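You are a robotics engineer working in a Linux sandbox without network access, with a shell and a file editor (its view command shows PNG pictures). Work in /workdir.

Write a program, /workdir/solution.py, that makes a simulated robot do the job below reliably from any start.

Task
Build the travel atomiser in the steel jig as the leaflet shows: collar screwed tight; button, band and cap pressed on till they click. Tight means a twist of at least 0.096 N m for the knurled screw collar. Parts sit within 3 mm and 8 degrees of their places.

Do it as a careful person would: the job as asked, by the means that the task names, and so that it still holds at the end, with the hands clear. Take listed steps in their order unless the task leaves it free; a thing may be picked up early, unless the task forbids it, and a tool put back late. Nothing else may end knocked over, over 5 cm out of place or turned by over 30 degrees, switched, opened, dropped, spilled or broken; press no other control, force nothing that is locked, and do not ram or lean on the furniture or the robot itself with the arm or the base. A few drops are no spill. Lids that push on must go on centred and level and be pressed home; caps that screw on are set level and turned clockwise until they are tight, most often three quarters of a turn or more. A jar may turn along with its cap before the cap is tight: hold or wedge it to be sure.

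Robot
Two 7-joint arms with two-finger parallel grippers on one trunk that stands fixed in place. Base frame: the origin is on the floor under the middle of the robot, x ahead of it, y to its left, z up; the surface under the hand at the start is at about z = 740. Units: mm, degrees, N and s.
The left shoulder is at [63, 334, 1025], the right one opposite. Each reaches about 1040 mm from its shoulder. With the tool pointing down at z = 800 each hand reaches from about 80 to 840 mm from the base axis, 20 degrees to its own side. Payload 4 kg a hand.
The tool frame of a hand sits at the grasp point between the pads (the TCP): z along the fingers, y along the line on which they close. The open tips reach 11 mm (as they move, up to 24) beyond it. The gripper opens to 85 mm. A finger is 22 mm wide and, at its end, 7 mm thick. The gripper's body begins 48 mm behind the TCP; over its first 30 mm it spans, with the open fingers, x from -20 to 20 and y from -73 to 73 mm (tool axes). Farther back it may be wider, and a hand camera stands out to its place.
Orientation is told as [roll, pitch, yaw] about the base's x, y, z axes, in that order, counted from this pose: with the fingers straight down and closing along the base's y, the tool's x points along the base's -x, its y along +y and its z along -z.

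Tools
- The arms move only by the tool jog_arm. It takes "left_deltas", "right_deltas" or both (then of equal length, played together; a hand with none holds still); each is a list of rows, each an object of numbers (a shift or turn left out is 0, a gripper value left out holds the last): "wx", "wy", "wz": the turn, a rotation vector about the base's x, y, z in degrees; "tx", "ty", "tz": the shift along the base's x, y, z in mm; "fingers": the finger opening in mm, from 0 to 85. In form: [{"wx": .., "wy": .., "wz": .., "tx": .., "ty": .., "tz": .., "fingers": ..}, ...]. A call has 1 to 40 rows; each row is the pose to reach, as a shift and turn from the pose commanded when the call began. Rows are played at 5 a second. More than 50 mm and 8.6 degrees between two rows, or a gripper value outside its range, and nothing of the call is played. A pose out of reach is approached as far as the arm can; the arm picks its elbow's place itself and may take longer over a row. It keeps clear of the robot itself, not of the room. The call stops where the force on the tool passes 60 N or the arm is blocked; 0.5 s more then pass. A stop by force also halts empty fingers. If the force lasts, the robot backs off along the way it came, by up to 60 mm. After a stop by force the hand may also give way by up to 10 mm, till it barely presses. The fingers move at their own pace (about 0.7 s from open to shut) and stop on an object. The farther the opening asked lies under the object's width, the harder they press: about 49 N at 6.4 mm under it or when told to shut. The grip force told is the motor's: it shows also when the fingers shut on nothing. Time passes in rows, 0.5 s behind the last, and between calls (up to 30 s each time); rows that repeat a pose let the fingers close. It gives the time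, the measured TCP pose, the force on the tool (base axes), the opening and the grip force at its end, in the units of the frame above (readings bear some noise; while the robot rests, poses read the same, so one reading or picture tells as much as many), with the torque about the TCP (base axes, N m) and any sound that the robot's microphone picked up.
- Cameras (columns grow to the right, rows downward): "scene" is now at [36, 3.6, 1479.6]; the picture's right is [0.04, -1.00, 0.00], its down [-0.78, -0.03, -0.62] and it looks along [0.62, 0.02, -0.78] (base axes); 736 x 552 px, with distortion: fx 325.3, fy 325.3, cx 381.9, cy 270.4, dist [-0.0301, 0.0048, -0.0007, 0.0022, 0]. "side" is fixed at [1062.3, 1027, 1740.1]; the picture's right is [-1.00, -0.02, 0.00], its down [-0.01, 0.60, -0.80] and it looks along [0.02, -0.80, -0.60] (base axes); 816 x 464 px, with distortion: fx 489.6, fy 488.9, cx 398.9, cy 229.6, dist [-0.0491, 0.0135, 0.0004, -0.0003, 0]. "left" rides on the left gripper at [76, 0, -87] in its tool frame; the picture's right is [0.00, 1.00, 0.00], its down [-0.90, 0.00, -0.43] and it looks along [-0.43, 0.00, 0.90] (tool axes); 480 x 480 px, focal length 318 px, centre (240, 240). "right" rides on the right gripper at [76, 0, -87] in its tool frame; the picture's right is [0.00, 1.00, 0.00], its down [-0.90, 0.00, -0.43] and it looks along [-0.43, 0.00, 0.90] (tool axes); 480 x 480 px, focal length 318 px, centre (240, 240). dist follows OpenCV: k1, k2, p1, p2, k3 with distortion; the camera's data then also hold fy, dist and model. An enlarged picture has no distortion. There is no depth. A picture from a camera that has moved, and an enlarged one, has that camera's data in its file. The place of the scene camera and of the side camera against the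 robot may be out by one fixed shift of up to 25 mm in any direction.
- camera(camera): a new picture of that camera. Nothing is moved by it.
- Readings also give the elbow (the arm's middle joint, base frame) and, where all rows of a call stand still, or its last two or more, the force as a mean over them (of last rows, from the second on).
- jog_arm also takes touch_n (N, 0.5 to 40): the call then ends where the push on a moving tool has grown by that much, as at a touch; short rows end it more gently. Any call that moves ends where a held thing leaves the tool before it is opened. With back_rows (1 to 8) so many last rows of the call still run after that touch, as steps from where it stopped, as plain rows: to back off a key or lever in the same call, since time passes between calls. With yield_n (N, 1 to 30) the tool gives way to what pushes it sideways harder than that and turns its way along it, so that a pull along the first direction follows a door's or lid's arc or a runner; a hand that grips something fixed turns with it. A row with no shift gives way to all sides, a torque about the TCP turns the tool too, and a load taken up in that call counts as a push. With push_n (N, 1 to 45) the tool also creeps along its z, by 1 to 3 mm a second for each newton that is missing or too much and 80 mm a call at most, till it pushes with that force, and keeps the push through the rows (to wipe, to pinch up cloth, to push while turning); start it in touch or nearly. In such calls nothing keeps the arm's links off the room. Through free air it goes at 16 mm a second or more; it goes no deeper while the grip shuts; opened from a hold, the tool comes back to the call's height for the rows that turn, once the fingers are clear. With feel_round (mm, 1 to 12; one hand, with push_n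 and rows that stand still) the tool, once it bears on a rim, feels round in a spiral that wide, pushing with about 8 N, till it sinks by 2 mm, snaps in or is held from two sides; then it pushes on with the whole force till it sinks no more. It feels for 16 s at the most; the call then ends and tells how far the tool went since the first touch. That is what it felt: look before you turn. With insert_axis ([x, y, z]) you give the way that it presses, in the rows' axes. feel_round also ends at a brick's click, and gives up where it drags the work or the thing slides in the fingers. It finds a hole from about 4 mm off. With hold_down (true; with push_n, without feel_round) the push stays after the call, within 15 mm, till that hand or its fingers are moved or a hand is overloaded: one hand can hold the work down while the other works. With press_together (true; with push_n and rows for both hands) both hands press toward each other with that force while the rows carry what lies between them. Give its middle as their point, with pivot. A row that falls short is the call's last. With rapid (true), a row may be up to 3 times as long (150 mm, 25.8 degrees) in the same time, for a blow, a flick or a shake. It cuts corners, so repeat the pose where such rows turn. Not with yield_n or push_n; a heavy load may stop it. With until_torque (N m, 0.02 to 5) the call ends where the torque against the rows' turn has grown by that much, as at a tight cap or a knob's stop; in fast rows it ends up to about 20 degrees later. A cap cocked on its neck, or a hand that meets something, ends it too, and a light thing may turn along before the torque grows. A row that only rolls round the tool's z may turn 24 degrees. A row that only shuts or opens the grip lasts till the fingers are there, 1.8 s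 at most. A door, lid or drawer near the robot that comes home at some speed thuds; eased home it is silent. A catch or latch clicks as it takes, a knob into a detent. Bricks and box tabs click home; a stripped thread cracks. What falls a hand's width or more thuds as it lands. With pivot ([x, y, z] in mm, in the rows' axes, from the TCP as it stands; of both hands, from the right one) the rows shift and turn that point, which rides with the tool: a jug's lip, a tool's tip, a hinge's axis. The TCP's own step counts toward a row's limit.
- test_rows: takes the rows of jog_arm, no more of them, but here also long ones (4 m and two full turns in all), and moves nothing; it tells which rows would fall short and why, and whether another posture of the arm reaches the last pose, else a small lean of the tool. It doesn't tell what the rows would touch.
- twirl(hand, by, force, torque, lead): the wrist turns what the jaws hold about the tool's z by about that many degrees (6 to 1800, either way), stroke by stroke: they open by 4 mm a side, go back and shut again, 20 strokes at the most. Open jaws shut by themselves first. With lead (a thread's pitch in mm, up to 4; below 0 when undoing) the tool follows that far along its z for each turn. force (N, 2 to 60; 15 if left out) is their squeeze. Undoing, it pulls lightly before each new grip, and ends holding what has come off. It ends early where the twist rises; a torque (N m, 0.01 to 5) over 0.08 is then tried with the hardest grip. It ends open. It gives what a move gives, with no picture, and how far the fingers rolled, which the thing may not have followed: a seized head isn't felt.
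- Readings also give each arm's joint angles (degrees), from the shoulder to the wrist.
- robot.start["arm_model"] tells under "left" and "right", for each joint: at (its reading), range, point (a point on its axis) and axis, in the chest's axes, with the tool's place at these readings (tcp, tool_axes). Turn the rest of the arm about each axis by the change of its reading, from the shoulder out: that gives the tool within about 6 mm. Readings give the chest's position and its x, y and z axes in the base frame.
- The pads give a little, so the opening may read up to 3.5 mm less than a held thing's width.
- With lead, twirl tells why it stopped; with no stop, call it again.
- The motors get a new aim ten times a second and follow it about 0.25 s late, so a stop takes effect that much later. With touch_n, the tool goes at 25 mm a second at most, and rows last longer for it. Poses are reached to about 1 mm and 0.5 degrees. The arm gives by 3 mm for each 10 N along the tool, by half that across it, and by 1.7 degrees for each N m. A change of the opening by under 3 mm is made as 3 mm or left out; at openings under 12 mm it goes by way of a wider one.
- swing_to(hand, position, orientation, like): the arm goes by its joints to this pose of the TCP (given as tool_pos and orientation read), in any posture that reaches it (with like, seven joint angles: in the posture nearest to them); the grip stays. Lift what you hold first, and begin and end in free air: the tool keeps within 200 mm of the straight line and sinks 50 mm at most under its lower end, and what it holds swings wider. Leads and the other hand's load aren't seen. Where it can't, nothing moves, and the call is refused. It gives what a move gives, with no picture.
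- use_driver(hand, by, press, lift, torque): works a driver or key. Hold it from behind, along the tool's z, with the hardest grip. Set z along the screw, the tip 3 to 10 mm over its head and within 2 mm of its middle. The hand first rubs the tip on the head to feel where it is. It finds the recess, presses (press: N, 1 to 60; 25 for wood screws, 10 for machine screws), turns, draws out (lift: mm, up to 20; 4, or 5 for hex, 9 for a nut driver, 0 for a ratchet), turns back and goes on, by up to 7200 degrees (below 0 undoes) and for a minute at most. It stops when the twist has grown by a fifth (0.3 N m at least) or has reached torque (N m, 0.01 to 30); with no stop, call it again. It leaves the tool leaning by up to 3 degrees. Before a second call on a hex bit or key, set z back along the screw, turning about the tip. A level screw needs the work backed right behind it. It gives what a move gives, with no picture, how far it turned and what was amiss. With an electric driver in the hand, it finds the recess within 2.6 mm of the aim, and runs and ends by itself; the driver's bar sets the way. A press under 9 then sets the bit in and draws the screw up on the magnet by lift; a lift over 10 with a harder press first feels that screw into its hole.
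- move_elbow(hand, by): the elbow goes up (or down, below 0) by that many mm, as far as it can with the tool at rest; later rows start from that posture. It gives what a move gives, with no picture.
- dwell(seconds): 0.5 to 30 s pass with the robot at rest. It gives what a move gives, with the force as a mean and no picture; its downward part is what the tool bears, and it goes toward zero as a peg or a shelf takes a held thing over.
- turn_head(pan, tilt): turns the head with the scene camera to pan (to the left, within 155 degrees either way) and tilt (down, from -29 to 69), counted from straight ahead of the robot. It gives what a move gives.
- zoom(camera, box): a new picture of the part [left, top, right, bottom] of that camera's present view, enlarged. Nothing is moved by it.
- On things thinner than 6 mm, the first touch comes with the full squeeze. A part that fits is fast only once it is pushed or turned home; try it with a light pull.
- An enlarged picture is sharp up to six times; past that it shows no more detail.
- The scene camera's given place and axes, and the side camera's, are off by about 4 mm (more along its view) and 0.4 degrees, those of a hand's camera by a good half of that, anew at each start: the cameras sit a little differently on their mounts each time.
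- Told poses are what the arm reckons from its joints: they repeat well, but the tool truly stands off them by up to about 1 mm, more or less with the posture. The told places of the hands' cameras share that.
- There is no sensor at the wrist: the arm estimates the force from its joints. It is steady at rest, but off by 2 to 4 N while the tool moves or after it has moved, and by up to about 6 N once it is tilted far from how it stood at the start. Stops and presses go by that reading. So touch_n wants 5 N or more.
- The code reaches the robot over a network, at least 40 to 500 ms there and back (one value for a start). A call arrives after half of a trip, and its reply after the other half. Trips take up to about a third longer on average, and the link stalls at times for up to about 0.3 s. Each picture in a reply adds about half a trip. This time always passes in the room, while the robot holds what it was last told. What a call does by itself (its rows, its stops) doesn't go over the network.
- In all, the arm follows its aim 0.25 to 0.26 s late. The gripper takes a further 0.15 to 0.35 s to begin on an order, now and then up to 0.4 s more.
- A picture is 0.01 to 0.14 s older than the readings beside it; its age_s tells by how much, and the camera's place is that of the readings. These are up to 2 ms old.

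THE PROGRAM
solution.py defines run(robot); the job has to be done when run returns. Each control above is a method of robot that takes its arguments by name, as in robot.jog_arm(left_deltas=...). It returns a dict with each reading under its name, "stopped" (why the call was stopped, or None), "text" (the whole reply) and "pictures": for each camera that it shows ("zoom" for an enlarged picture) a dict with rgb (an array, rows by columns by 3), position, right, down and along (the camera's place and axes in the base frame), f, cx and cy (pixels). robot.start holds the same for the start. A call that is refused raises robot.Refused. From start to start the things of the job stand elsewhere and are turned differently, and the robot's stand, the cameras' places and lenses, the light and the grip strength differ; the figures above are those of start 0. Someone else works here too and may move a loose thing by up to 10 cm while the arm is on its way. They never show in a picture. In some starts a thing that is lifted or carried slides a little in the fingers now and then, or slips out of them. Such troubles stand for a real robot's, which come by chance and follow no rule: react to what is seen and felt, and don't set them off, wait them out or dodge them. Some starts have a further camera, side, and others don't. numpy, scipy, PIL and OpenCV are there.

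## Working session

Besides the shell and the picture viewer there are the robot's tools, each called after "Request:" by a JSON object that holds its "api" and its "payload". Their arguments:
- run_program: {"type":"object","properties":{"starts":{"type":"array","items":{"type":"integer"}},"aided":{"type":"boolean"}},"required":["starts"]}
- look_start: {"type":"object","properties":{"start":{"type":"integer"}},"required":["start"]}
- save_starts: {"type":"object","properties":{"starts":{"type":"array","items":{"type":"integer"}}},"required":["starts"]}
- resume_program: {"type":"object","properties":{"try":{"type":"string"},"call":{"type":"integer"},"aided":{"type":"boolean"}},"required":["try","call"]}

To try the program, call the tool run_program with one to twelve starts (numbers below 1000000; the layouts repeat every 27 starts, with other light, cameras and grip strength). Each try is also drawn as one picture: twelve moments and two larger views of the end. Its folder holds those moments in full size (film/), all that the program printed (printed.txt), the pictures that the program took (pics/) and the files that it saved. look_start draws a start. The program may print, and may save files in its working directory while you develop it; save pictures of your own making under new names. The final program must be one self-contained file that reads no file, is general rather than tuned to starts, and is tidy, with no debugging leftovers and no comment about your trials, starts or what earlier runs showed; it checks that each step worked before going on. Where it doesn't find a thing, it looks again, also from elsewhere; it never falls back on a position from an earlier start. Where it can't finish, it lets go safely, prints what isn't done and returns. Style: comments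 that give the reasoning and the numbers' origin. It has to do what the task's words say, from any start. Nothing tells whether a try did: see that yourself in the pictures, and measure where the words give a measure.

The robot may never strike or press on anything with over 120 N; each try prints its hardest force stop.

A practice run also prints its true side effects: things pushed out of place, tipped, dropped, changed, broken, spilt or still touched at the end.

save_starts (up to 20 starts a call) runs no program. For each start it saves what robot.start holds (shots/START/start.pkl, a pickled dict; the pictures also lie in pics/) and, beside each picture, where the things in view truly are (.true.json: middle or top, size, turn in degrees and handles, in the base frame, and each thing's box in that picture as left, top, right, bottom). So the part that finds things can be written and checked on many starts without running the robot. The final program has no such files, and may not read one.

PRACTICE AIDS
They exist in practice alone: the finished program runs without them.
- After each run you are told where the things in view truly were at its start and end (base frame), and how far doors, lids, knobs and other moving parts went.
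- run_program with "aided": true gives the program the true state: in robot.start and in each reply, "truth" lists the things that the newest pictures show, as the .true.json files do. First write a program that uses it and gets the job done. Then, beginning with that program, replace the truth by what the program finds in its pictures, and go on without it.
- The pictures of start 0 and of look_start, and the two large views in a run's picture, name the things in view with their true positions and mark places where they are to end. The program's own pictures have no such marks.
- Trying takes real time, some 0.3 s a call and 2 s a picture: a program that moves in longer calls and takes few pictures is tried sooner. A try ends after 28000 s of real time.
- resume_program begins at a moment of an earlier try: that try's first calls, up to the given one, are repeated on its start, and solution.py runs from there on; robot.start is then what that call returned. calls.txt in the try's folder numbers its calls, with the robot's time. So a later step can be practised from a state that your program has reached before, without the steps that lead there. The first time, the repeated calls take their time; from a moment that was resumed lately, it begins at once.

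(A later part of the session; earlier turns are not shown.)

View /workdir/tmp/m.png

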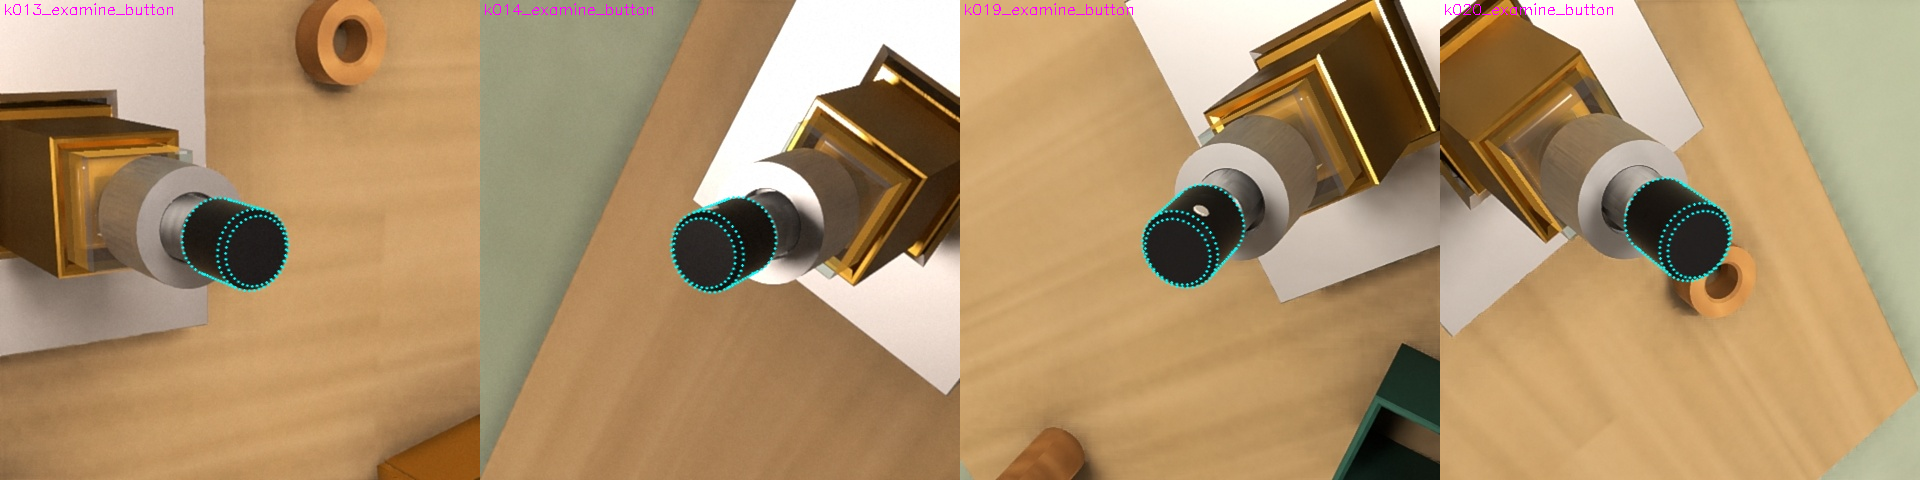

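```bash
cd /workdir; wc -l src/*.py; cat src/c_arm.py
```

```text
   255 src/a_geometry.py
    97 src/b_things.py
   229 src/c_arm.py
   270 src/d_views.py
   312 src/e_bench.py
   313 src/f_plan.py
   531 src/g_job.py
  2007 total


# ---------------------------------------------------------------------------------------------
# The hand and the arm
# ---------------------------------------------------------------------------------------------

DOWN = np.diag([-1.0, 1.0, -1.0])       # the tool's axes at orientation [0, 0, 0]
PAD_HALF, PAD_LONG, PAD_THICK = 11.0, 37.5, 7.0
WIDE_OPEN = 85.0

# The hand camera in the tool frame, as told: its axes are the picture's right, down and along.
HAND_CAMERA = frame(np.array([[0, 1, 0], [-0.9029, 0, -0.4299], [-0.4299, 0, 0.9029]]).T, (76, 0, -87))
HAND_F, HAND_SIZE = 318.2, 480


def tip(opening):
    """How far the finger tips reach beyond the TCP: 11 mm when open, 24 mm when shut.

    Each pad rides on a link of 57.5 mm that stands straight at an opening of 11 mm.
    """
    return np.sqrt(57.5 ** 2 - (opening / 2 - 5.5) ** 2) - 33.0


def hand_balls(opening):
    """The hand as balls (x, y, z, radius) in the tool frame, the pads' first.

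    The sizes come from pictures of the hand. From the knuckles back the balls are a few mm
    too large, as those parts swing wider when the tool is a little off.
    """
    y, t = opening / 2, tip(opening)
    pad = [(x, y + 3.5, t - back, 3.5) for x in (-7.5, 0, 7.5) for back in (3.5, 10, 18, 26, 34)]
    pad += [(x, y + out, t, 0) for x in (-PAD_HALF, PAD_HALF) for out in (0, PAD_THICK)]
    links = [(0, y + 7, t - back, 7) for back in (13, 22, 32)]
    links += [(x, y + 9, t - 45, 8) for x in (-9, 9)]
    for s in (0, 0.35, 0.7, 1):
        links += [(x, (1 - s) * (y + 24) + s * 63, (1 - s) * (t - 52) - s * 80, 12) for x in (-6, 6)]
    links += [(x, 0.6 * (y + 9) + 5, 0.6 * (t - 45) - 32, 9) for x in (-13, 13)]
    body = [(x, side, -58, 12) for x in (-9, 9) for side in (-24, -8, 8, 24)]
    body += [(0, side, -88, 25) for side in (-22, 22)]
    body += [(0, 0, -back, 44) for back in (130, 165, 200, 240)] + [(0, 0, -WRIST, 58)]
    body += [(-43, 0, -92, 22), (-43, 0, -112, 22), (82, 0, -97, 28), (55, 0, -110, 14)]     # fittings, camera
    body += [(58, side, -150, 31) for side in (-26, 26)]
    mirror = [1, -1, 1, 1]
    return np.vstack([pad, np.multiply(pad, mirror), links, np.multiply(links, mirror), body])


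PAD_BALLS = 38

# The edges of the wide open pads that the hand's own camera sees, measured in its pictures.
PADS = Wires([np.multiply(edge, (1, side, 1)) for side in (1, -1) for edge in (
    [(11.25, 44.2, 5.8), (11.25, 44.2, -26.7)], [(11.25, 49.35, 6.8), (11.25, 49.35, -26.7)],
    [(11.25, 44.9, 7.8), (11.25, 48.6, 7.8)], [(11.25, 44.9, -27.9), (11.25, 48.6, -27.9)],
    [(7, 42.6, 10.95), (-7, 42.6, 10.95)], [(-10.4, 42.6, 3.8), (-10.4, 42.6, -26.7)])], step=1.5)

# From robot.start["arm_model"]: shoulder to elbow, elbow to wrist, wrist to TCP.
UPPER_ARM, FOREARM, WRIST = 420.8, 314.4, 309.5
REACH = 729.0       # of the wrist; at the full 735 mm the elbow is straight and the arm loses control


class Arm:
    """One arm: its readings, a model of its posture, and moves to poses in the base frame."""

    def __init__(self, robot, side):
        self.robot, self.side = robot, side
        self.sign = 1 if side == "left" else -1
        first_joints = np.array(robot.start["arm_model"][side]["point"][:2])
        self.shoulder = np.add(robot.start["chest position"], [*first_joints[0, :2], first_joints[1, 2]])
        self.mount = np.eye(4)      # the hand camera's true pose in its told frame
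        self.opening = WIDE_OPEN    # as last asked for
        self.part = None            # what the hand holds,
        self.part_pose = None       # its pose in the tool frame,
        self.origin = None          # and the pose that it was taken from
        self.clicks = 0
        self.read(robot.start)
        self.aim = self.pose        # rows count from the pose last asked for, not from the one read

    def read(self, reply):
        def value(name):
            return np.array(reply[f"{self.side}_{name}"], float)

        axes = Rotation.from_euler("xyz", value("orientation"), degrees=True).as_matrix() @ DOWN
        self.pose = frame(axes, value("tool_pos"))
        self.force, self.torque = value("contact_force"), value("torque")
        self.width, self.joints = float(value("grip_width")), value("joint angles")
        self.stopped, self.text = reply["stopped"], reply["text"]
        self.clicks += any(line.startswith("heard") and ("snap" in line or "click" in line)
                           for line in self.text.splitlines())

    def posture(self, poses):
        """For tool poses: the wrist's place from the shoulder, the forearm's direction, and the
        wrist's bend (joint 6) and roll (joint 7), with the elbow up and a little outward."""
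        along = poses[..., :3, 2]
        wrist = poses[..., :3, 3] - WRIST * along - self.shoulder
        way = unit(wrist)
        d = np.clip(norm(wrist, axis=-1), 150, UPPER_ARM + FOREARM - 0.1)[..., None]
        ahead = (d ** 2 + UPPER_ARM ** 2 - FOREARM ** 2) / (2 * d)
        out = unit(np.cross(Z, way))
        up = unit(np.cross(way, out) + 0.3 * self.sign * out)
        forearm = unit((d - ahead) * way - np.sqrt(UPPER_ARM ** 2 - ahead ** 2) * up)
        roll = np.degrees(np.arctan2(-(forearm * poses[..., :3, 1]).sum(-1), (forearm * poses[..., :3, 0]).sum(-1)))
        return wrist, forearm, angle(forearm, along), roll

    def strain(self, poses):
        """0 for easy poses, rising toward the joints' ends (117 and 175 degrees), else infinite."""
        wrist, _, bend, roll = self.posture(poses)
        reach, roll = norm(wrist, axis=-1), abs(roll)
        cost = (np.maximum(reach - 690, 0) / 30) ** 2 + (np.maximum(bend - 95, 0) / 15) ** 2
        cost += (np.maximum(roll - 120, 0) / 35) ** 2 + (np.maximum(35 - bend, 0) / 15) ** 2
        possible = (reach < REACH) & (reach > 330) & (bend < 112) & (bend > 12) & (roll < 163)
        possible &= self.sign * (wrist + self.shoulder)[..., 1] > -280      # beyond, the other hand waits
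        return np.where(possible, cost, np.inf)

    def within_reach(self, path, limit=REACH - 8):
        """The path, drawn level toward the shoulder wherever the wrist would be too far out."""
        wrist = self.posture(np.array(path))[0]
        level = wrist * [1, 1, 0]
        excess = np.maximum(norm(level, axis=1) - np.sqrt(np.maximum(limit ** 2 - wrist[:, 2] ** 2, 0)), 0)
        return list(shift(-unit(level) * excess[:, None]) @ path)

    def rows(self, poses, fingers=None):
        rows, last = [], np.zeros(3)
        for T in poses:
            twist = turn_between(self.aim, T)
            last = min(twist, twist - 360 * unit(twist), key=lambda v: norm(v - last))  # may pass a half turn
            step = np.r_[T[:3, 3] - self.aim[:3, 3], last]
            rows.append(dict(zip(("tx", "ty", "tz", "wx", "wy", "wz"), map(float, step))))
            if fingers is not None:
                rows[-1]["fingers"] = float(fingers)
        return {self.side + "_deltas": rows}

    def can_follow(self, poses):
        """Asks the robot whether its joints allow this path."""
        picked = np.unique(np.linspace(0, len(poses) - 1, 30).round().astype(int))
        return "fall short" not in self.robot.test_rows(**self.rows([poses[i] for i in picked]))["text"]

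    def play(self, poses, fingers=None, **guard):
        """Plays one pose to a row. Returns whether the last one was reached without a stop."""
        if fingers is not None:
            self.opening = fingers
        for first in range(0, len(poses), 40):
            chunk = poses[first:first + 40]
            self.read(self.robot.jog_arm(**self.rows(chunk, fingers), **guard))
            if self.stopped or "out of reach" in self.text:
                self.aim = self.pose
                if self.part and "left the tool" in self.text:
                    part, self.part = self.part, None
                    raise Trouble(f"the {part.name} slipped out of the fingers")
                return False
            self.aim = chunk[-1]
        return True

    def move(self, goal, speed=200.0, fingers=None, **guard):
        return self.play(line(self.aim, goal, speed), fingers, **guard)

    def move_exactly(self, goal, speed=100.0, fingers=None):
        """A move in free air that ends within half a mm of the goal, if the arm can.

        The arm leaves out a last step under 1 mm or 0.5 degrees, so the move ends with a larger
        one, from above, and with a row at rest for the arm to catch up.
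        """
        before = frame(turn(1.2 * goal[:3, 2]) @ goal[:3, :3], goal[:3, 3] + 2.5 * Z)
        for _ in range(2):
            if not self.play(line(self.aim, before, speed) + [goal, goal], fingers):
                raise Trouble(f"the {self.side} arm was stopped in what seemed free air")
            if norm(self.pose[:3, 3] - goal[:3, 3]) < 0.6 and norm(turn_between(self.pose, goal)) < 0.5:
                break
            self.aim = self.pose

    def set_fingers(self, opening):
        self.play([self.aim] * 3, np.clip(opening, 0, WIDE_OPEN))

    def ease_off(self):
        """Takes back a push, by asking for the pose that the tool has."""
        self.move(self.pose, 100)

    def push(self, way, force):
        """Lets the robot creep along a direction until it pushes with this force."""
        self.play([self.aim] * 10, push_n=force, insert_axis=unit(way).tolist())

    def resists(self, torque):
        """Whether what stands between the fingers takes this twist, clockwise about the tool's axis."""
        self.read(self.robot.twirl(hand=self.side, by=15, force=20, torque=torque, lead=THREAD_PITCH))
        self.aim = self.pose
        log("      twirl", [l for l in self.text.splitlines() if not l.startswith(("left_", "right_", "chest", "head", "t:"))], self.width)  #D
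        return "rose to the torque" in self.text

    def swing_to(self, goal):
        """Goes by the joints, and so into the elbow-up posture that `posture` reckons with."""
        roll, bend = self.posture(goal)[3], self.posture(goal)[2]
        like = np.array([0, 30, -30 * self.sign, 75, 15 * self.sign, bend, roll * self.sign])
        angles = Rotation.from_matrix(goal[:3, :3] @ DOWN).as_euler("xyz", degrees=True)
        self.read(self.robot.swing_to(hand=self.side, position=goal[:3, 3].tolist(), orientation=angles.tolist(),
                                      like=like.tolist()))
        self.aim = self.pose

    def across(self, start, goal):
        """Rows from pose to pose, with the tool rolling the way round that joint 7 allows."""
        lean = swing(start[:3, 2], goal[:3, 2])
        short_roll = heading((turn(lean) @ start[:3, :3]).T @ goal[:3, :3])
        way = goal[:3, 3] - start[:3, 3]

        def path(roll):
            n = int(max(1, np.ceil(norm(way) / 36), np.ceil((norm(lean) + abs(roll)) / 8.4)))
            s = np.arange(n + 1)[:, None] / n
            return frame(turn(s * lean) @ start[:3, :3] @ turn(s * roll * Z), start[:3, 3] + s * way)

        rolls = np.unwrap(self.posture(path(short_roll))[3], period=360)
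        now = self.sign * self.joints[6]
        end = rolls[-1] - rolls[0] + now + wrap(rolls[0] - now)
        return list(path(short_roll + wrap(end) - end)[1:])


def line(start, goal, speed):
    """Rows straight from pose to pose. A row lasts 0.2 s and may turn by 8.6 degrees."""
    way, twist = goal[:3, 3] - start[:3, 3], turn_between(start, goal)
    n = int(max(1, np.ceil(norm(way) / (0.2 * speed)), np.ceil(norm(twist) / min(8, 0.1 * speed))))
    s = np.arange(1, n + 1)[:, None] / n
    return list(frame(turn(s * twist) @ start[:3, :3], start[:3, 3] + s * way))


def looking(eye, target, azimuth):
    """Tool poses that put the camera at the eye, with the picture's top toward the azimuth.

    The fingers fill the picture's lower third, so the target is put 10 degrees over its middle.
    """
    along = unit(np.subtract(target, eye))
    right = unit(np.cross(along, spin(azimuth)[..., :3, 0]))
    axes = np.stack([right, np.cross(along, right), along], -1) @ turn(-10 * X)
    return frame(axes, eye) @ inv(HAND_CAMERA)
```

```bash
cd /workdir; cat src/g_job.py | head -420
```

```text
# ---------------------------------------------------------------------------------------------
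# The job
# ---------------------------------------------------------------------------------------------

HIGH = 1130.0       # a TCP this high is over the leaflet, whatever the hand holds
TOUCH = 8.0         # N; twice what the force reading is off by on the move
MOST_PUSH = 45.0    # N; the most that a click takes
GENTLE_PUSH = 25.0  # N; for a part that merely sticks on its way down
TIGHT = 0.15        # N m; half as much again as is asked, for the reading's error
PATIENCE = 4        # mishaps with one part before the job is given up


class Job:
    def __init__(self, robot):
        self.robot = robot
        self.arms = [Arm(robot, side) for side in ("left", "right")]
        self.bench = None
        self.done = []      # the parts that are home, and were seen to be
        self.surveys = 0

    @property
    def clicks(self):
        return sum(arm.clicks for arm in self.arms)

    # ----- Getting about -----

    def withdraw(self, arm, goal):
        """Goes straight up and then, by the joints, to a pose high over the table."""
        up = shift(max(HIGH - arm.aim[2, 3], 0) * Z) @ arm.aim
        if not arm.play(arm.within_reach(line(arm.aim, up, 150))) and arm.pose[2, 3] < HIGH - 60:
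            raise Trouble(f"the {arm.side} arm cannot rise")
        arm.swing_to(goal)

    def follow_route(self, arm, goal, fingers):
        for path in routes(self.bench, arm, goal)[:3]:
            if arm.can_follow(path):
                if not arm.play(path + [goal], fingers):
                    raise Trouble(f"the {arm.side} arm was stopped on its way")
                return True
        return False

    def park(self, arm):
        goal = frame(turn(140 * arm.sign * Z) @ DOWN, (430, 560 * arm.sign, HIGH + 20))
        if norm(arm.pose[:3, 3] - goal[:3, 3]) > 20 and not (self.bench and self.follow_route(arm, goal, None)):
            self.withdraw(arm, goal)

    def travel(self, arm, goal, fingers=None):
        """Takes one hand to a pose in free air, with the other out of its way. The fingers
        close to the given opening as it sets out, but open to it only once it is there."""
        self.park(self.other(arm))
        narrower = fingers if fingers is not None and fingers < arm.opening else None
        if not self.follow_route(arm, goal, narrower):
            log("   no route", arm.side, arm.joints, arm.posture(arm.aim)[2:], arm.posture(goal)[2:])  #D
            self.withdraw(arm, arm.within_reach([shift(max(HIGH - goal[2, 3], 0) * Z) @ goal], REACH - 30)[0])
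            if not self.follow_route(arm, goal, narrower):
                raise Trouble(f"the {arm.side} arm finds no way to where it is needed")
        arm.move_exactly(goal, fingers=fingers)

    def feel_to(self, arm, goal, touch=TOUCH):
        """Goes slowly to the goal until something is in the way, and returns how far short it fell."""
        way = unit(goal[:3, 3] - arm.aim[:3, 3])
        arm.move(goal, 25, touch_n=touch)
        return (goal[:3, 3] - arm.pose[:3, 3]) @ way

    def other(self, arm):
        return self.arms[self.arms[0] is arm]

    def nearest_arm(self, point):
        return min(self.arms, key=lambda arm: norm(point - arm.shoulder))

    # ----- Finding things -----

    def get_bearings(self):
        """Finds the board and the leaflet from high above, and the cameras' true places on the hands."""
        views, pads = [], {}
        for x, y, azimuth in ((600, 170, 0), (520, 230, 25), (660, 150, -25)):
            for arm in self.arms:
                side = np.array([1, arm.sign, 1])
                self.withdraw(arm, looking(side * (x, y, 1250), side * (640, 170, TABLE), azimuth * arm.sign))
                arm.set_fingers(WIDE_OPEN)
                views.append(look(arm))
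                if arm not in pads and (seen := find_pads(look(arm, with_hand=True))):
                    pads[arm] = seen
            board, board_support = find_board(views)
            leaflet, leaflet_support = find_leaflet(board, views)
            log("bearings", board_support, leaflet_support, len(pads), board[:3, 3], heading(board))  #D
            # In a pair of pictures the true board gets 900 mm of support and more, the leaflet 450.
            if len(pads) == 2 and board_support > 300 * len(views) and leaflet_support > 120 * len(views):
                break
        else:
            raise Trouble("the board with the jig and the leaflet were not found")
        self.bench = Bench(board, leaflet)
        views += self.tour()
        self.bench.board = calibrate(board, views, list(pads.values()))
        self.bench.leaflet, _ = find_leaflet(self.bench.board, views)
        log("board", self.bench.board[:3, 3], heading(self.bench.board), [a.mount[:3, 3] for a in self.arms])  #D
        find_parts(self.bench, views)
        show_parts(self.bench, views)  #D

    def tour(self):
        """Pictures of each half of the board, and of the table round it, from three sides.
        Each further tour looks from other sides, and every third one farther out."""
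        views, out = [], 150 + 40 * (self.surveys % 3)
        for arm in self.arms:
            half = arm.sign * np.sign(self.bench.board[1, 1])
            points = place(self.bench.board, grid([-160, -35, 90], half * (out + np.array([-150, 0, 150])), [0]))
            for azimuth in np.array([100, 0, -100]) * arm.sign + 50 * self.surveys:
                if (tool := viewpoint(self.bench, arm, points, Z + 0.36 * spin(azimuth)[:3, 0], 200 + out)) is not None:
                    self.travel(arm, tool, WIDE_OPEN)
                    views.append(look(arm))
        self.surveys += 1
        return views

    def survey(self):
        """Looks the whole bench over again, since something is not where it was thought to be."""
        bench, views = self.bench, self.tour()
        board, share, _ = fit(BOARD, bench.board, views, [3, 3, 0, 0, 0, 1], (3.0, 2.0, 1.0, 0.6))
        log("survey: board", share, board[:3, 3] - bench.board[:3, 3])  #D
        if share < 0.3:
            board = fit(BOARD, find_board(views)[0], views, [3, 3, 3, 0, 0, 1], (3.0, 2.0, 1.0, 0.6)).pose
        bench.board = board
        bench.leaflet, _ = find_leaflet(board, views)
        find_parts(bench, views)
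        show_parts(bench, views)  #D

    def close_views(self, arm, part, pose):
        """Two enlarged pictures of a part from opposite sides; of one that lies, toward its two ends.
        Where the given hand cannot get there, the other one looks."""
        middle, axis = place(pose, part.solid.middle), pose[:3, 2]
        level = unit(axis * [1, 1, 0] if abs(axis[2]) < 0.8 else np.cross(Z, middle - arm.shoulder))
        views = []
        for side in sorted((level, -level), key=lambda side: -side @ (arm.pose @ HAND_CAMERA)[:3, 3]):
            for arm in (arm, self.other(arm)):
                if (tool := viewpoint(self.bench, arm, place(pose, part.sketch.hull), Z + 0.7 * side, 190, part)) is not None:
                    self.travel(arm, tool, WIDE_OPEN)
                    views.append(look(arm, middle, max(part.solid.radius + 15, 42)))
                    break
        if not views:
            raise Trouble(f"the {part.name} lies out of reach")
        return views

    def examine(self, arm, part):
        """Makes sure of a part from close by: that it is there, exactly where, and which way up."""
        bench, pose = self.bench, self.bench.pose_of(part)
        views = self.close_views(arm, part, pose)
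        near = np.arange(-15, 16, 2.5)
        if part in bench.built:     # it may have slid down, or stuck, anywhere along its guide
            heights = np.arange(part.seat - 6, part.seat + part.slide + 12, 1.5) - bench.built[part][2, 3]
            guesses, steps = [pose], grid([-2, 0, 2], [-2, 0, 2], heights, [0], [0], [0])
        else:
            guesses, steps = [pose, pose @ part.upside_down][:2 - part.either_way_up], grid(near, near, near, [0], [0], [0])
        bench.forget(part)
        others, doubt = bench.things(), [3, 3, 3, 6, 6, 6]

        def worth(seen):
            """Its share of edges, less up to 0.3 for a pose in which it would float or be sunk into something."""
            amiss = np.clip((bench.unrest(part, seen.pose[None])[0] - 3) / 20, 0, 0.3)
            return has_its_colour(part, seen.pose, views) * (seen.share - amiss + 0.04 * (seen is fits[0]))

        fits = [best_fit(part, guess, steps, views, doubt, others=others) for guess in guesses]
        if max(map(worth, fits)) < SURE:
            fits += [fit(part.solid, guess, views, doubt, others=others) for level in (True, False)
                     for guess in search(bench, part, [place(pose, part.solid.middle)], views, level)]
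        seen = max(fits, key=worth)
        credit = worth(seen)
        bench.note(part, seen.pose)
        log("   examine %.2f of" % seen.share, 100 * np.array([f.share for f in fits[:4]]).round(2), "moved", place(seen.pose, part.solid.middle) - place(pose, part.solid.middle), "tilt %.1f" % angle(seen.pose[:3, 2], Z), off(part, seen.pose), *(["IN", bench.built[part][:3, 3] - part.seat * Z, "%.1f" % wrap(heading(bench.built[part]), 90)] if part in bench.built else []))  #D
        keep("examine_" + part.name, views, [(part.solid, seen.pose)])  #D
        # Other edges can bear out up to half of a part that is missing. The glass shows faintly.
        if credit < (FAINT if part is VIAL and part in bench.loose else 0.55):
            bench.forget(part)
            bench.mistaken.append((part, pose))
            raise Trouble(f"the {part.name} is not where it was expected")
        for other, at in bench.loose.items():
            if other is not part and views[0].shows(place(at, other.solid.middle)):
                seen = fit(other.solid, at, views, [2, 2, 2, 3, 3, 3], others=bench.things(but=other))
                if seen.share > PLAIN and seen.in_sight > 150:
                    bench.loose[other] = seen.pose

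    def measure_stack(self, arm, upto):
        """Measures the jig and the parts in it up to the given one, from where the hand is now,
        so that what the arm is off by in this posture drops out."""
        bench = self.bench
        view = look(arm, place(bench.jig, (bench.stack_top + JIG.top) / 2 * Z), 70)
        held = [(arm.part.solid, arm.pose @ arm.part_pose)] if arm.part else []
        seen = fit(JIG, bench.jig, [view], [2, 2, 0.3, 0, 0, 1.5], others=bench.things()[1:] + held)
        log("   jig %.2f %.0f" % seen[1:], seen.pose[:3, 3] - bench.jig[:3, 3], "%.1f" % wrap(heading(seen.pose) - heading(bench.jig)))  #D
        if seen.in_sight > 100:
            if seen.share < 0.35:
                raise Trouble("the jig is not where it was")
            bench.board = seen.pose @ inv(JIG_ON_BOARD)
        for part in list(bench.built)[:PARTS.index(upto) + 1] if upto else []:
            # A part has 0.7 mm and 2.5 degrees of play on its guide.
            expected = bench.jig @ bench.built[part]
            guide = bench.guide_of(part)[1]
            expected[:2, 3] = (expected[:2, 3] + guide[:2, 3]) / 2
            seen = fit(part.solid, expected, [view], [0.6, 0.6, 0, 0, 0, 2.0], (1.0, 0.7, 0.5, 0.4),
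                       others=bench.fixtures(but=part) + held)
            bench.built[part] = inv(bench.jig) @ (seen.pose if seen.share > 0.35 else expected)
            log("      %s %.2f %.0f" % (part.name, *seen[1:]), bench.built[part][:3, 3] - part.seat * Z, "%.1f" % wrap(heading(bench.built[part]), 90))  #D
        keep("stack", [view], bench.fixtures())  #D

    def measure_held(self, arm):
        """Measures how the part sits in the fingers. It can shift along the pads, most likely the
        way that it hung when lifted, and turn about the line between them, but hardly in any other way."""
        part, tool = arm.part, arm.pose
        if arm.width < arm.opening + 0.8:
            arm.part = None
            raise Trouble(f"the {part.name} is no longer between the fingers")
        view = look(arm, place(tool @ arm.part_pose, part.solid.middle), max(part.solid.radius + 10, 28), with_hand=True)
        squashed = np.diag([1, min((arm.width + 0.5) / part.width, 1) if part is SEAL else 1, 1, 1])
        lifted = arm.origin @ inv(arm.part_pose)
        down = -way_out(lifted) @ lifted[:3, :3]
        axes = np.stack([np.cross(Y, down), Y, down], 1)
        slides = grid(np.arange(-8, 9, 2), [0], np.arange(-10, 31, 2), [0], np.arange(-40, 41, 5), [0])
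        slides = slides[under_pads(part, inv(nudged(arm.part_pose, slides, part.solid.middle, axes)))[1].any(1)]
        seen = best_fit(part, tool @ squashed @ arm.part_pose, slides, [view], [1, 0.3, 2.5, 1, 5, 1],
                        tool[:3, :3] @ axes, self.bench.fixtures(but=part))
        pose = inv(tool @ squashed) @ seen.pose
        pose = frame(Rotation.from_matrix(pose[:3, :3]).as_matrix(), pose[:3, 3])
        log("   held %.2f %.0f" % seen[1:], place(pose, part.solid.middle) - place(arm.part_pose, part.solid.middle), turn_between(arm.part_pose, pose), "w", arm.width, off(part, tool @ pose))  #D
        keep("held_" + part.name, [view], [(part.solid, seen.pose)])  #D
        if seen.share > 0.3 and under_pads(part, inv(pose))[1].any():
            arm.part_pose = pose

    # ----- Moving parts -----

    def take(self, part, plan):
        arm, bench = plan.arm, self.bench
        tool = plan.start @ plan.grasp
        lift = shift(lift_for(part) * way_out(tool))
        self.travel(arm, lift @ tool, plan.width + 2 * PLAY)
        view = look(arm, place(plan.start, part.solid.middle), max(part.solid.radius + 15, 42))
        seen = fit(part.solid, plan.start, [view], [1, 1, 0.4, 0.7, 0.7, 1.5], (1.0, 0.7, 0.5, 0.4), others=bench.things(but=part))
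        log("   hover %.2f %.0f" % seen[1:], place(seen.pose, part.solid.middle) - place(plan.start, part.solid.middle))  #D
        keep("hover_" + part.name, [view], [(part.solid, seen.pose)])  #D
        if seen.in_sight > 40:
            if seen.share < 0.3:
                raise Trouble(f"the {part.name} is no longer where it was")
            tool = seen.pose @ plan.grasp
        short = self.feel_to(arm, tool)
        if arm.stopped and short < 2.5:     # the tips found the ground a little early
            tool = shift((short + 1) * way_out(tool)) @ tool
            arm.move_exactly(tool)
        elif arm.stopped:
            arm.move(lift @ tool, 100)
            raise Trouble(f"the fingers met something {short:.0f} mm short of the {part.name}")
        arm.set_fingers(plan.width - part.squeeze)
        log("   grip short %.1f w %.1f" % (short, arm.width), arm.force)  #D
        if not arm.opening + 0.8 < arm.width < plan.width + 2:
            width = arm.width
            self.let_go(arm, plan.width, lift)
            raise Trouble(f"the fingers closed to {width:.0f} mm, which is not the {part.name}'s width")
        arm.part, arm.part_pose, arm.origin = part, inv(plan.grasp), plan.start
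        bench.forget(part)
        if not arm.move(lift @ tool, 25, touch_n=20):
            raise Trouble(f"the {part.name} does not come free")

    def let_go(self, arm, width, lift):
        arm.part = None
        arm.set_fingers(width + 2 * PLAY)
        arm.move(lift @ arm.aim, 100)

    def fits_there(self, arm, pose, lift):
        """Whether the hand, as it holds its part now, can bring it to within 1.5 mm of a pose."""
        tool = shift(1.5 * Z) @ pose @ inv(arm.part_pose)
        return np.isfinite(reach_costs(self.bench, arm, tool[None], hand_balls(arm.width), lift, self.bench.things(but=arm.part))[0])

    def set_down(self, arm, width, goal):
        """Sets the held part down at a pose, by touch, and lets go of it."""
        part, tool = arm.part, goal @ inv(arm.part_pose)
        lift = shift(lift_for(part) * way_out(tool))
        self.travel(arm, lift @ tool)
        self.measure_held(arm)
        if self.fits_there(arm, goal, lift_for(part)):
            tool = goal @ inv(arm.part_pose)
        arm.move_exactly(lift @ tool)
        short = self.feel_to(arm, shift(-2 * way_out(tool)) @ tool)
        log("   set down short %.1f" % short, arm.force)  #D
        self.bench.note(part, arm.pose @ arm.part_pose)
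        self.let_go(arm, width, lift)

    def move_aside(self, part, plan):
        show_plan(part, plan, "aside")  #D
        self.take(part, plan)
        self.set_down(plan.arm, plan.width, plan.goal)

    def make_room(self, part):
        """Moves away a loose part that keeps the hands from the given one."""
        bench = self.bench
        for other in sorted(set(bench.loose) - {part}, key=lambda other: norm(bench.loose[other][:3, 3] - bench.loose[part][:3, 3]))[:3]:
            at = bench.loose.pop(other)
            helps = any(np.isfinite(plan(bench, self.arms, part).cost) for plan in (plan_into_jig, plan_aside))
            bench.loose[other] = at
            if helps:
                self.examine(self.nearest_arm(at[:3, 3]), other)
                if np.isfinite((plan := plan_aside(bench, self.arms, other)).cost):
                    return self.move_aside(other, plan)
        raise Trouble(f"there is no way to take hold of the {part.name}")

    def bring(self, part, detours):
        """Takes a loose part into the jig. If it lies too badly for that, it is set down better
        instead, but less readily with each such detour."""
        plan = plan_into_jig(self.bench, self.arms, part)
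        show_plan(part, plan, "jig")  #D
        if plan.cost > HANDLING + 1.5:
            aside = plan_aside(self.bench, self.arms, part)
            if aside.cost + 2 * detours < plan.cost:
                return self.move_aside(part, aside)
        if not np.isfinite(plan.cost):
            return self.make_room(part)
        self.take(part, plan)
        self.set_in(part, plan)

    def set_in(self, part, plan):
        """Lowers the held part onto its guide. Where it catches, it tries a little to each side."""
        arm, bench = plan.arm, self.bench
        above = shift(headroom(bench, part) * Z)
        self.travel(arm, lookout(bench, arm, shift(10 * Z) @ above @ plan.goal @ inv(arm.part_pose)))
        self.measure_stack(arm, part.guide)
        self.measure_held(arm)
        goal = bench.resting_pose(part, plan.goal)
        # The parts stand loosely in each other. Once this one is on, it draws them back to the jig's axis.
        centring = shift((bench.jig[:3, 3] - goal[:3, 3]) * [1, 1, 0])
        entry = shift(max(part.slide - 2.5, 3) * Z)
        if not self.fits_there(arm, centring @ goal, headroom(bench, part)):
            raise Trouble(f"the {part.name} has shifted too far in the fingers")
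        arm.move_exactly(above @ goal @ inv(arm.part_pose))
        unloaded = arm.force
        bench.put_in(part, goal)    # should it slip now, it will most likely fall in
        for x, y, yaw in NUDGES:
            tool = goal @ shift((x, y, 0)) @ spin(yaw * part.solid.square) @ inv(arm.part_pose)
            if x or y:
                arm.move_exactly(shift((arm.pose[2, 3] + 4 - tool[2, 3]) * Z) @ tool, 25)
            arm.play(line(arm.aim, entry @ tool, 25) + line(entry @ tool, shift(-1.5 * Z) @ centring @ tool, 25), touch_n=TOUCH)
            short = arm.pose[2, 3] - tool[2, 3]
            log("   in short %.1f" % short, (x, y, yaw), arm.force, "w", arm.width, off(part))  #D
            if part is PUMP and 5 < short < PUMP_TUBE - 1:      # its tube is in the seal, and can drag there
                self.bear_down(arm, centring @ tool, GENTLE_PUSH, unloaded)
                short = arm.pose[2, 3] - tool[2, 3]
                arm.ease_off()
            if short > 0.7 * part.slide:
                self.measure_held(arm)
                short = (arm.pose @ arm.part_pose)[2, 3] - goal[2, 3]
            if short <= 0.7 * part.slide:       # from here it finds its own way, or else it is pushed
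                bench.put_in(part, centring @ goal)
                return self.let_go(arm, plan.width, shift(lift_in_jig(bench, part) * Z))
        arm.move(above @ goal @ inv(arm.part_pose), 25)
        bench.forget(part)
        raise Trouble(f"the {part.name} does not go in; it stops {short:.0f} mm short")

    # ----- Making parts fast -----

    def bear_down(self, arm, lowest, most, unloaded):
        """Pushes down toward a tool pose until something clicks, or the push is the given force.

        The arm gives about 1 mm to a newton along the push, and skews sideways as it does,
        which would tip the parts. So the push grows in steps, and each step takes out the skew.
        """
        clicks = arm.clicks
        while arm.clicks == clicks and arm.pose[2, 3] > lowest[2, 3] + 1 and (force := arm.force - unloaded)[2] < most:
            log("      press", force, "z %.1f" % (arm.pose[2, 3] - lowest[2, 3]), (arm.pose[:2, 3] - lowest[:2, 3]), (arm.aim - arm.pose)[:3, 3])  #D
            step = shift([*np.clip(lowest[:2, 3] - arm.pose[:2, 3] + force[:2] / 10, -1.5, 1.5), -3]) @ arm.aim
            if not arm.play([step, step]):
                break

    def press_home(self, part, most):
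        """Presses on the part until it clicks, with the given force at most."""
        bench, plan = self.bench, plan_press(self.bench, self.arms, part)
        show_plan(part, plan, "press")  #D
        if not np.isfinite(plan.cost):
            raise Trouble(f"no hand can press on the {part.name}")
        arm, lift = plan.arm, shift((max(bench.stack_top - bench.built[part][2, 3] - part.solid.top, 0) + 30) * Z)
        self.travel(arm, lift @ bench.jig @ bench.built[part] @ plan.grasp, plan.width)
        self.measure_stack(arm, part)
        tool = bench.jig @ bench.built[part] @ plan.grasp
        arm.move_exactly(lift @ tool)
        clicks, unloaded = arm.clicks, arm.force
        short = self.feel_to(arm, shift(-2 * Z) @ tool)
        if short < 6:
            self.bear_down(arm, shift((part.seat - bench.built[part][2, 3] - 7) * Z) @ tool, min(most, GENTLE_PUSH), unloaded)
            if most > GENTLE_PUSH and arm.clicks == clicks:
                arm.push((arm.aim - arm.pose)[:3, 3], most)
                log("      pushed", [l for l in arm.text.splitlines() if not l.startswith(("left_", "right_", "chest", "head"))], (arm.pose - tool)[:3, 3])  #D
        log("   pressed short %.1f" % short, arm.force - unloaded, arm.clicks - clicks, off(part))  #D
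        bench.built[part][2, 3] += arm.pose[2, 3] - tool[2, 3]
        arm.move(lift @ tool, 60)
        log("   after", (arm.pose - lift @ tool)[:3, 3], arm.force - unloaded)  #D
        arm.aim = arm.pose
        arm.move(lift @ tool, 60)

    def screw_tight(self):
        """Turns the collar clockwise, stroke by stroke, until it takes the twist asked for.

        The tool turns about the collar's axis, not its own, as it may have to lean. The light
        grip slips before the thread can strip. A twist fades as soon as the hand rests, so it is
        not taken from the readings but tried with a short twirl, which feels it on the move.
        """
        bench, plan = self.bench, plan_stroke(self.bench, self.arms)
        show_plan(COLLAR, plan, "screw")  #D
        if not np.isfinite(plan.cost):
            raise Trouble("no hand can turn the collar")
        arm, lift, shut, tight = plan.arm, shift(lift_for(COLLAR) * Z), plan.width - 2.5, False

        def tool(degrees, height):
            return bench.jig @ shift([*bench.built[COLLAR][:2, 3], height]) @ plan.start @ spin(-degrees) @ plan.grasp

        def arc(first, last, height, sinking=0.0):
            shares = np.linspace(0, 1, int(abs(last - first) / 8) + 2)
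            return [tool(first + s * (last - first), height - s * sinking) for s in (*shares, 1)]

        height = np.clip(bench.built[COLLAR][2, 3], COLLAR.seat, COLLAR.seat + COLLAR.proud)
        self.travel(arm, lift @ tool(0, height), plan.width + 2 * PLAY)
        self.measure_stack(arm, COLLAR)
        if self.feel_to(arm, tool(0, height)) > 2.5:
            arm.move(lift @ tool(0, height), 60)
            raise Trouble("the fingers met something on their way to the collar")
        for stroke in range(15):        # the thread has three turns, or 11 strokes
```

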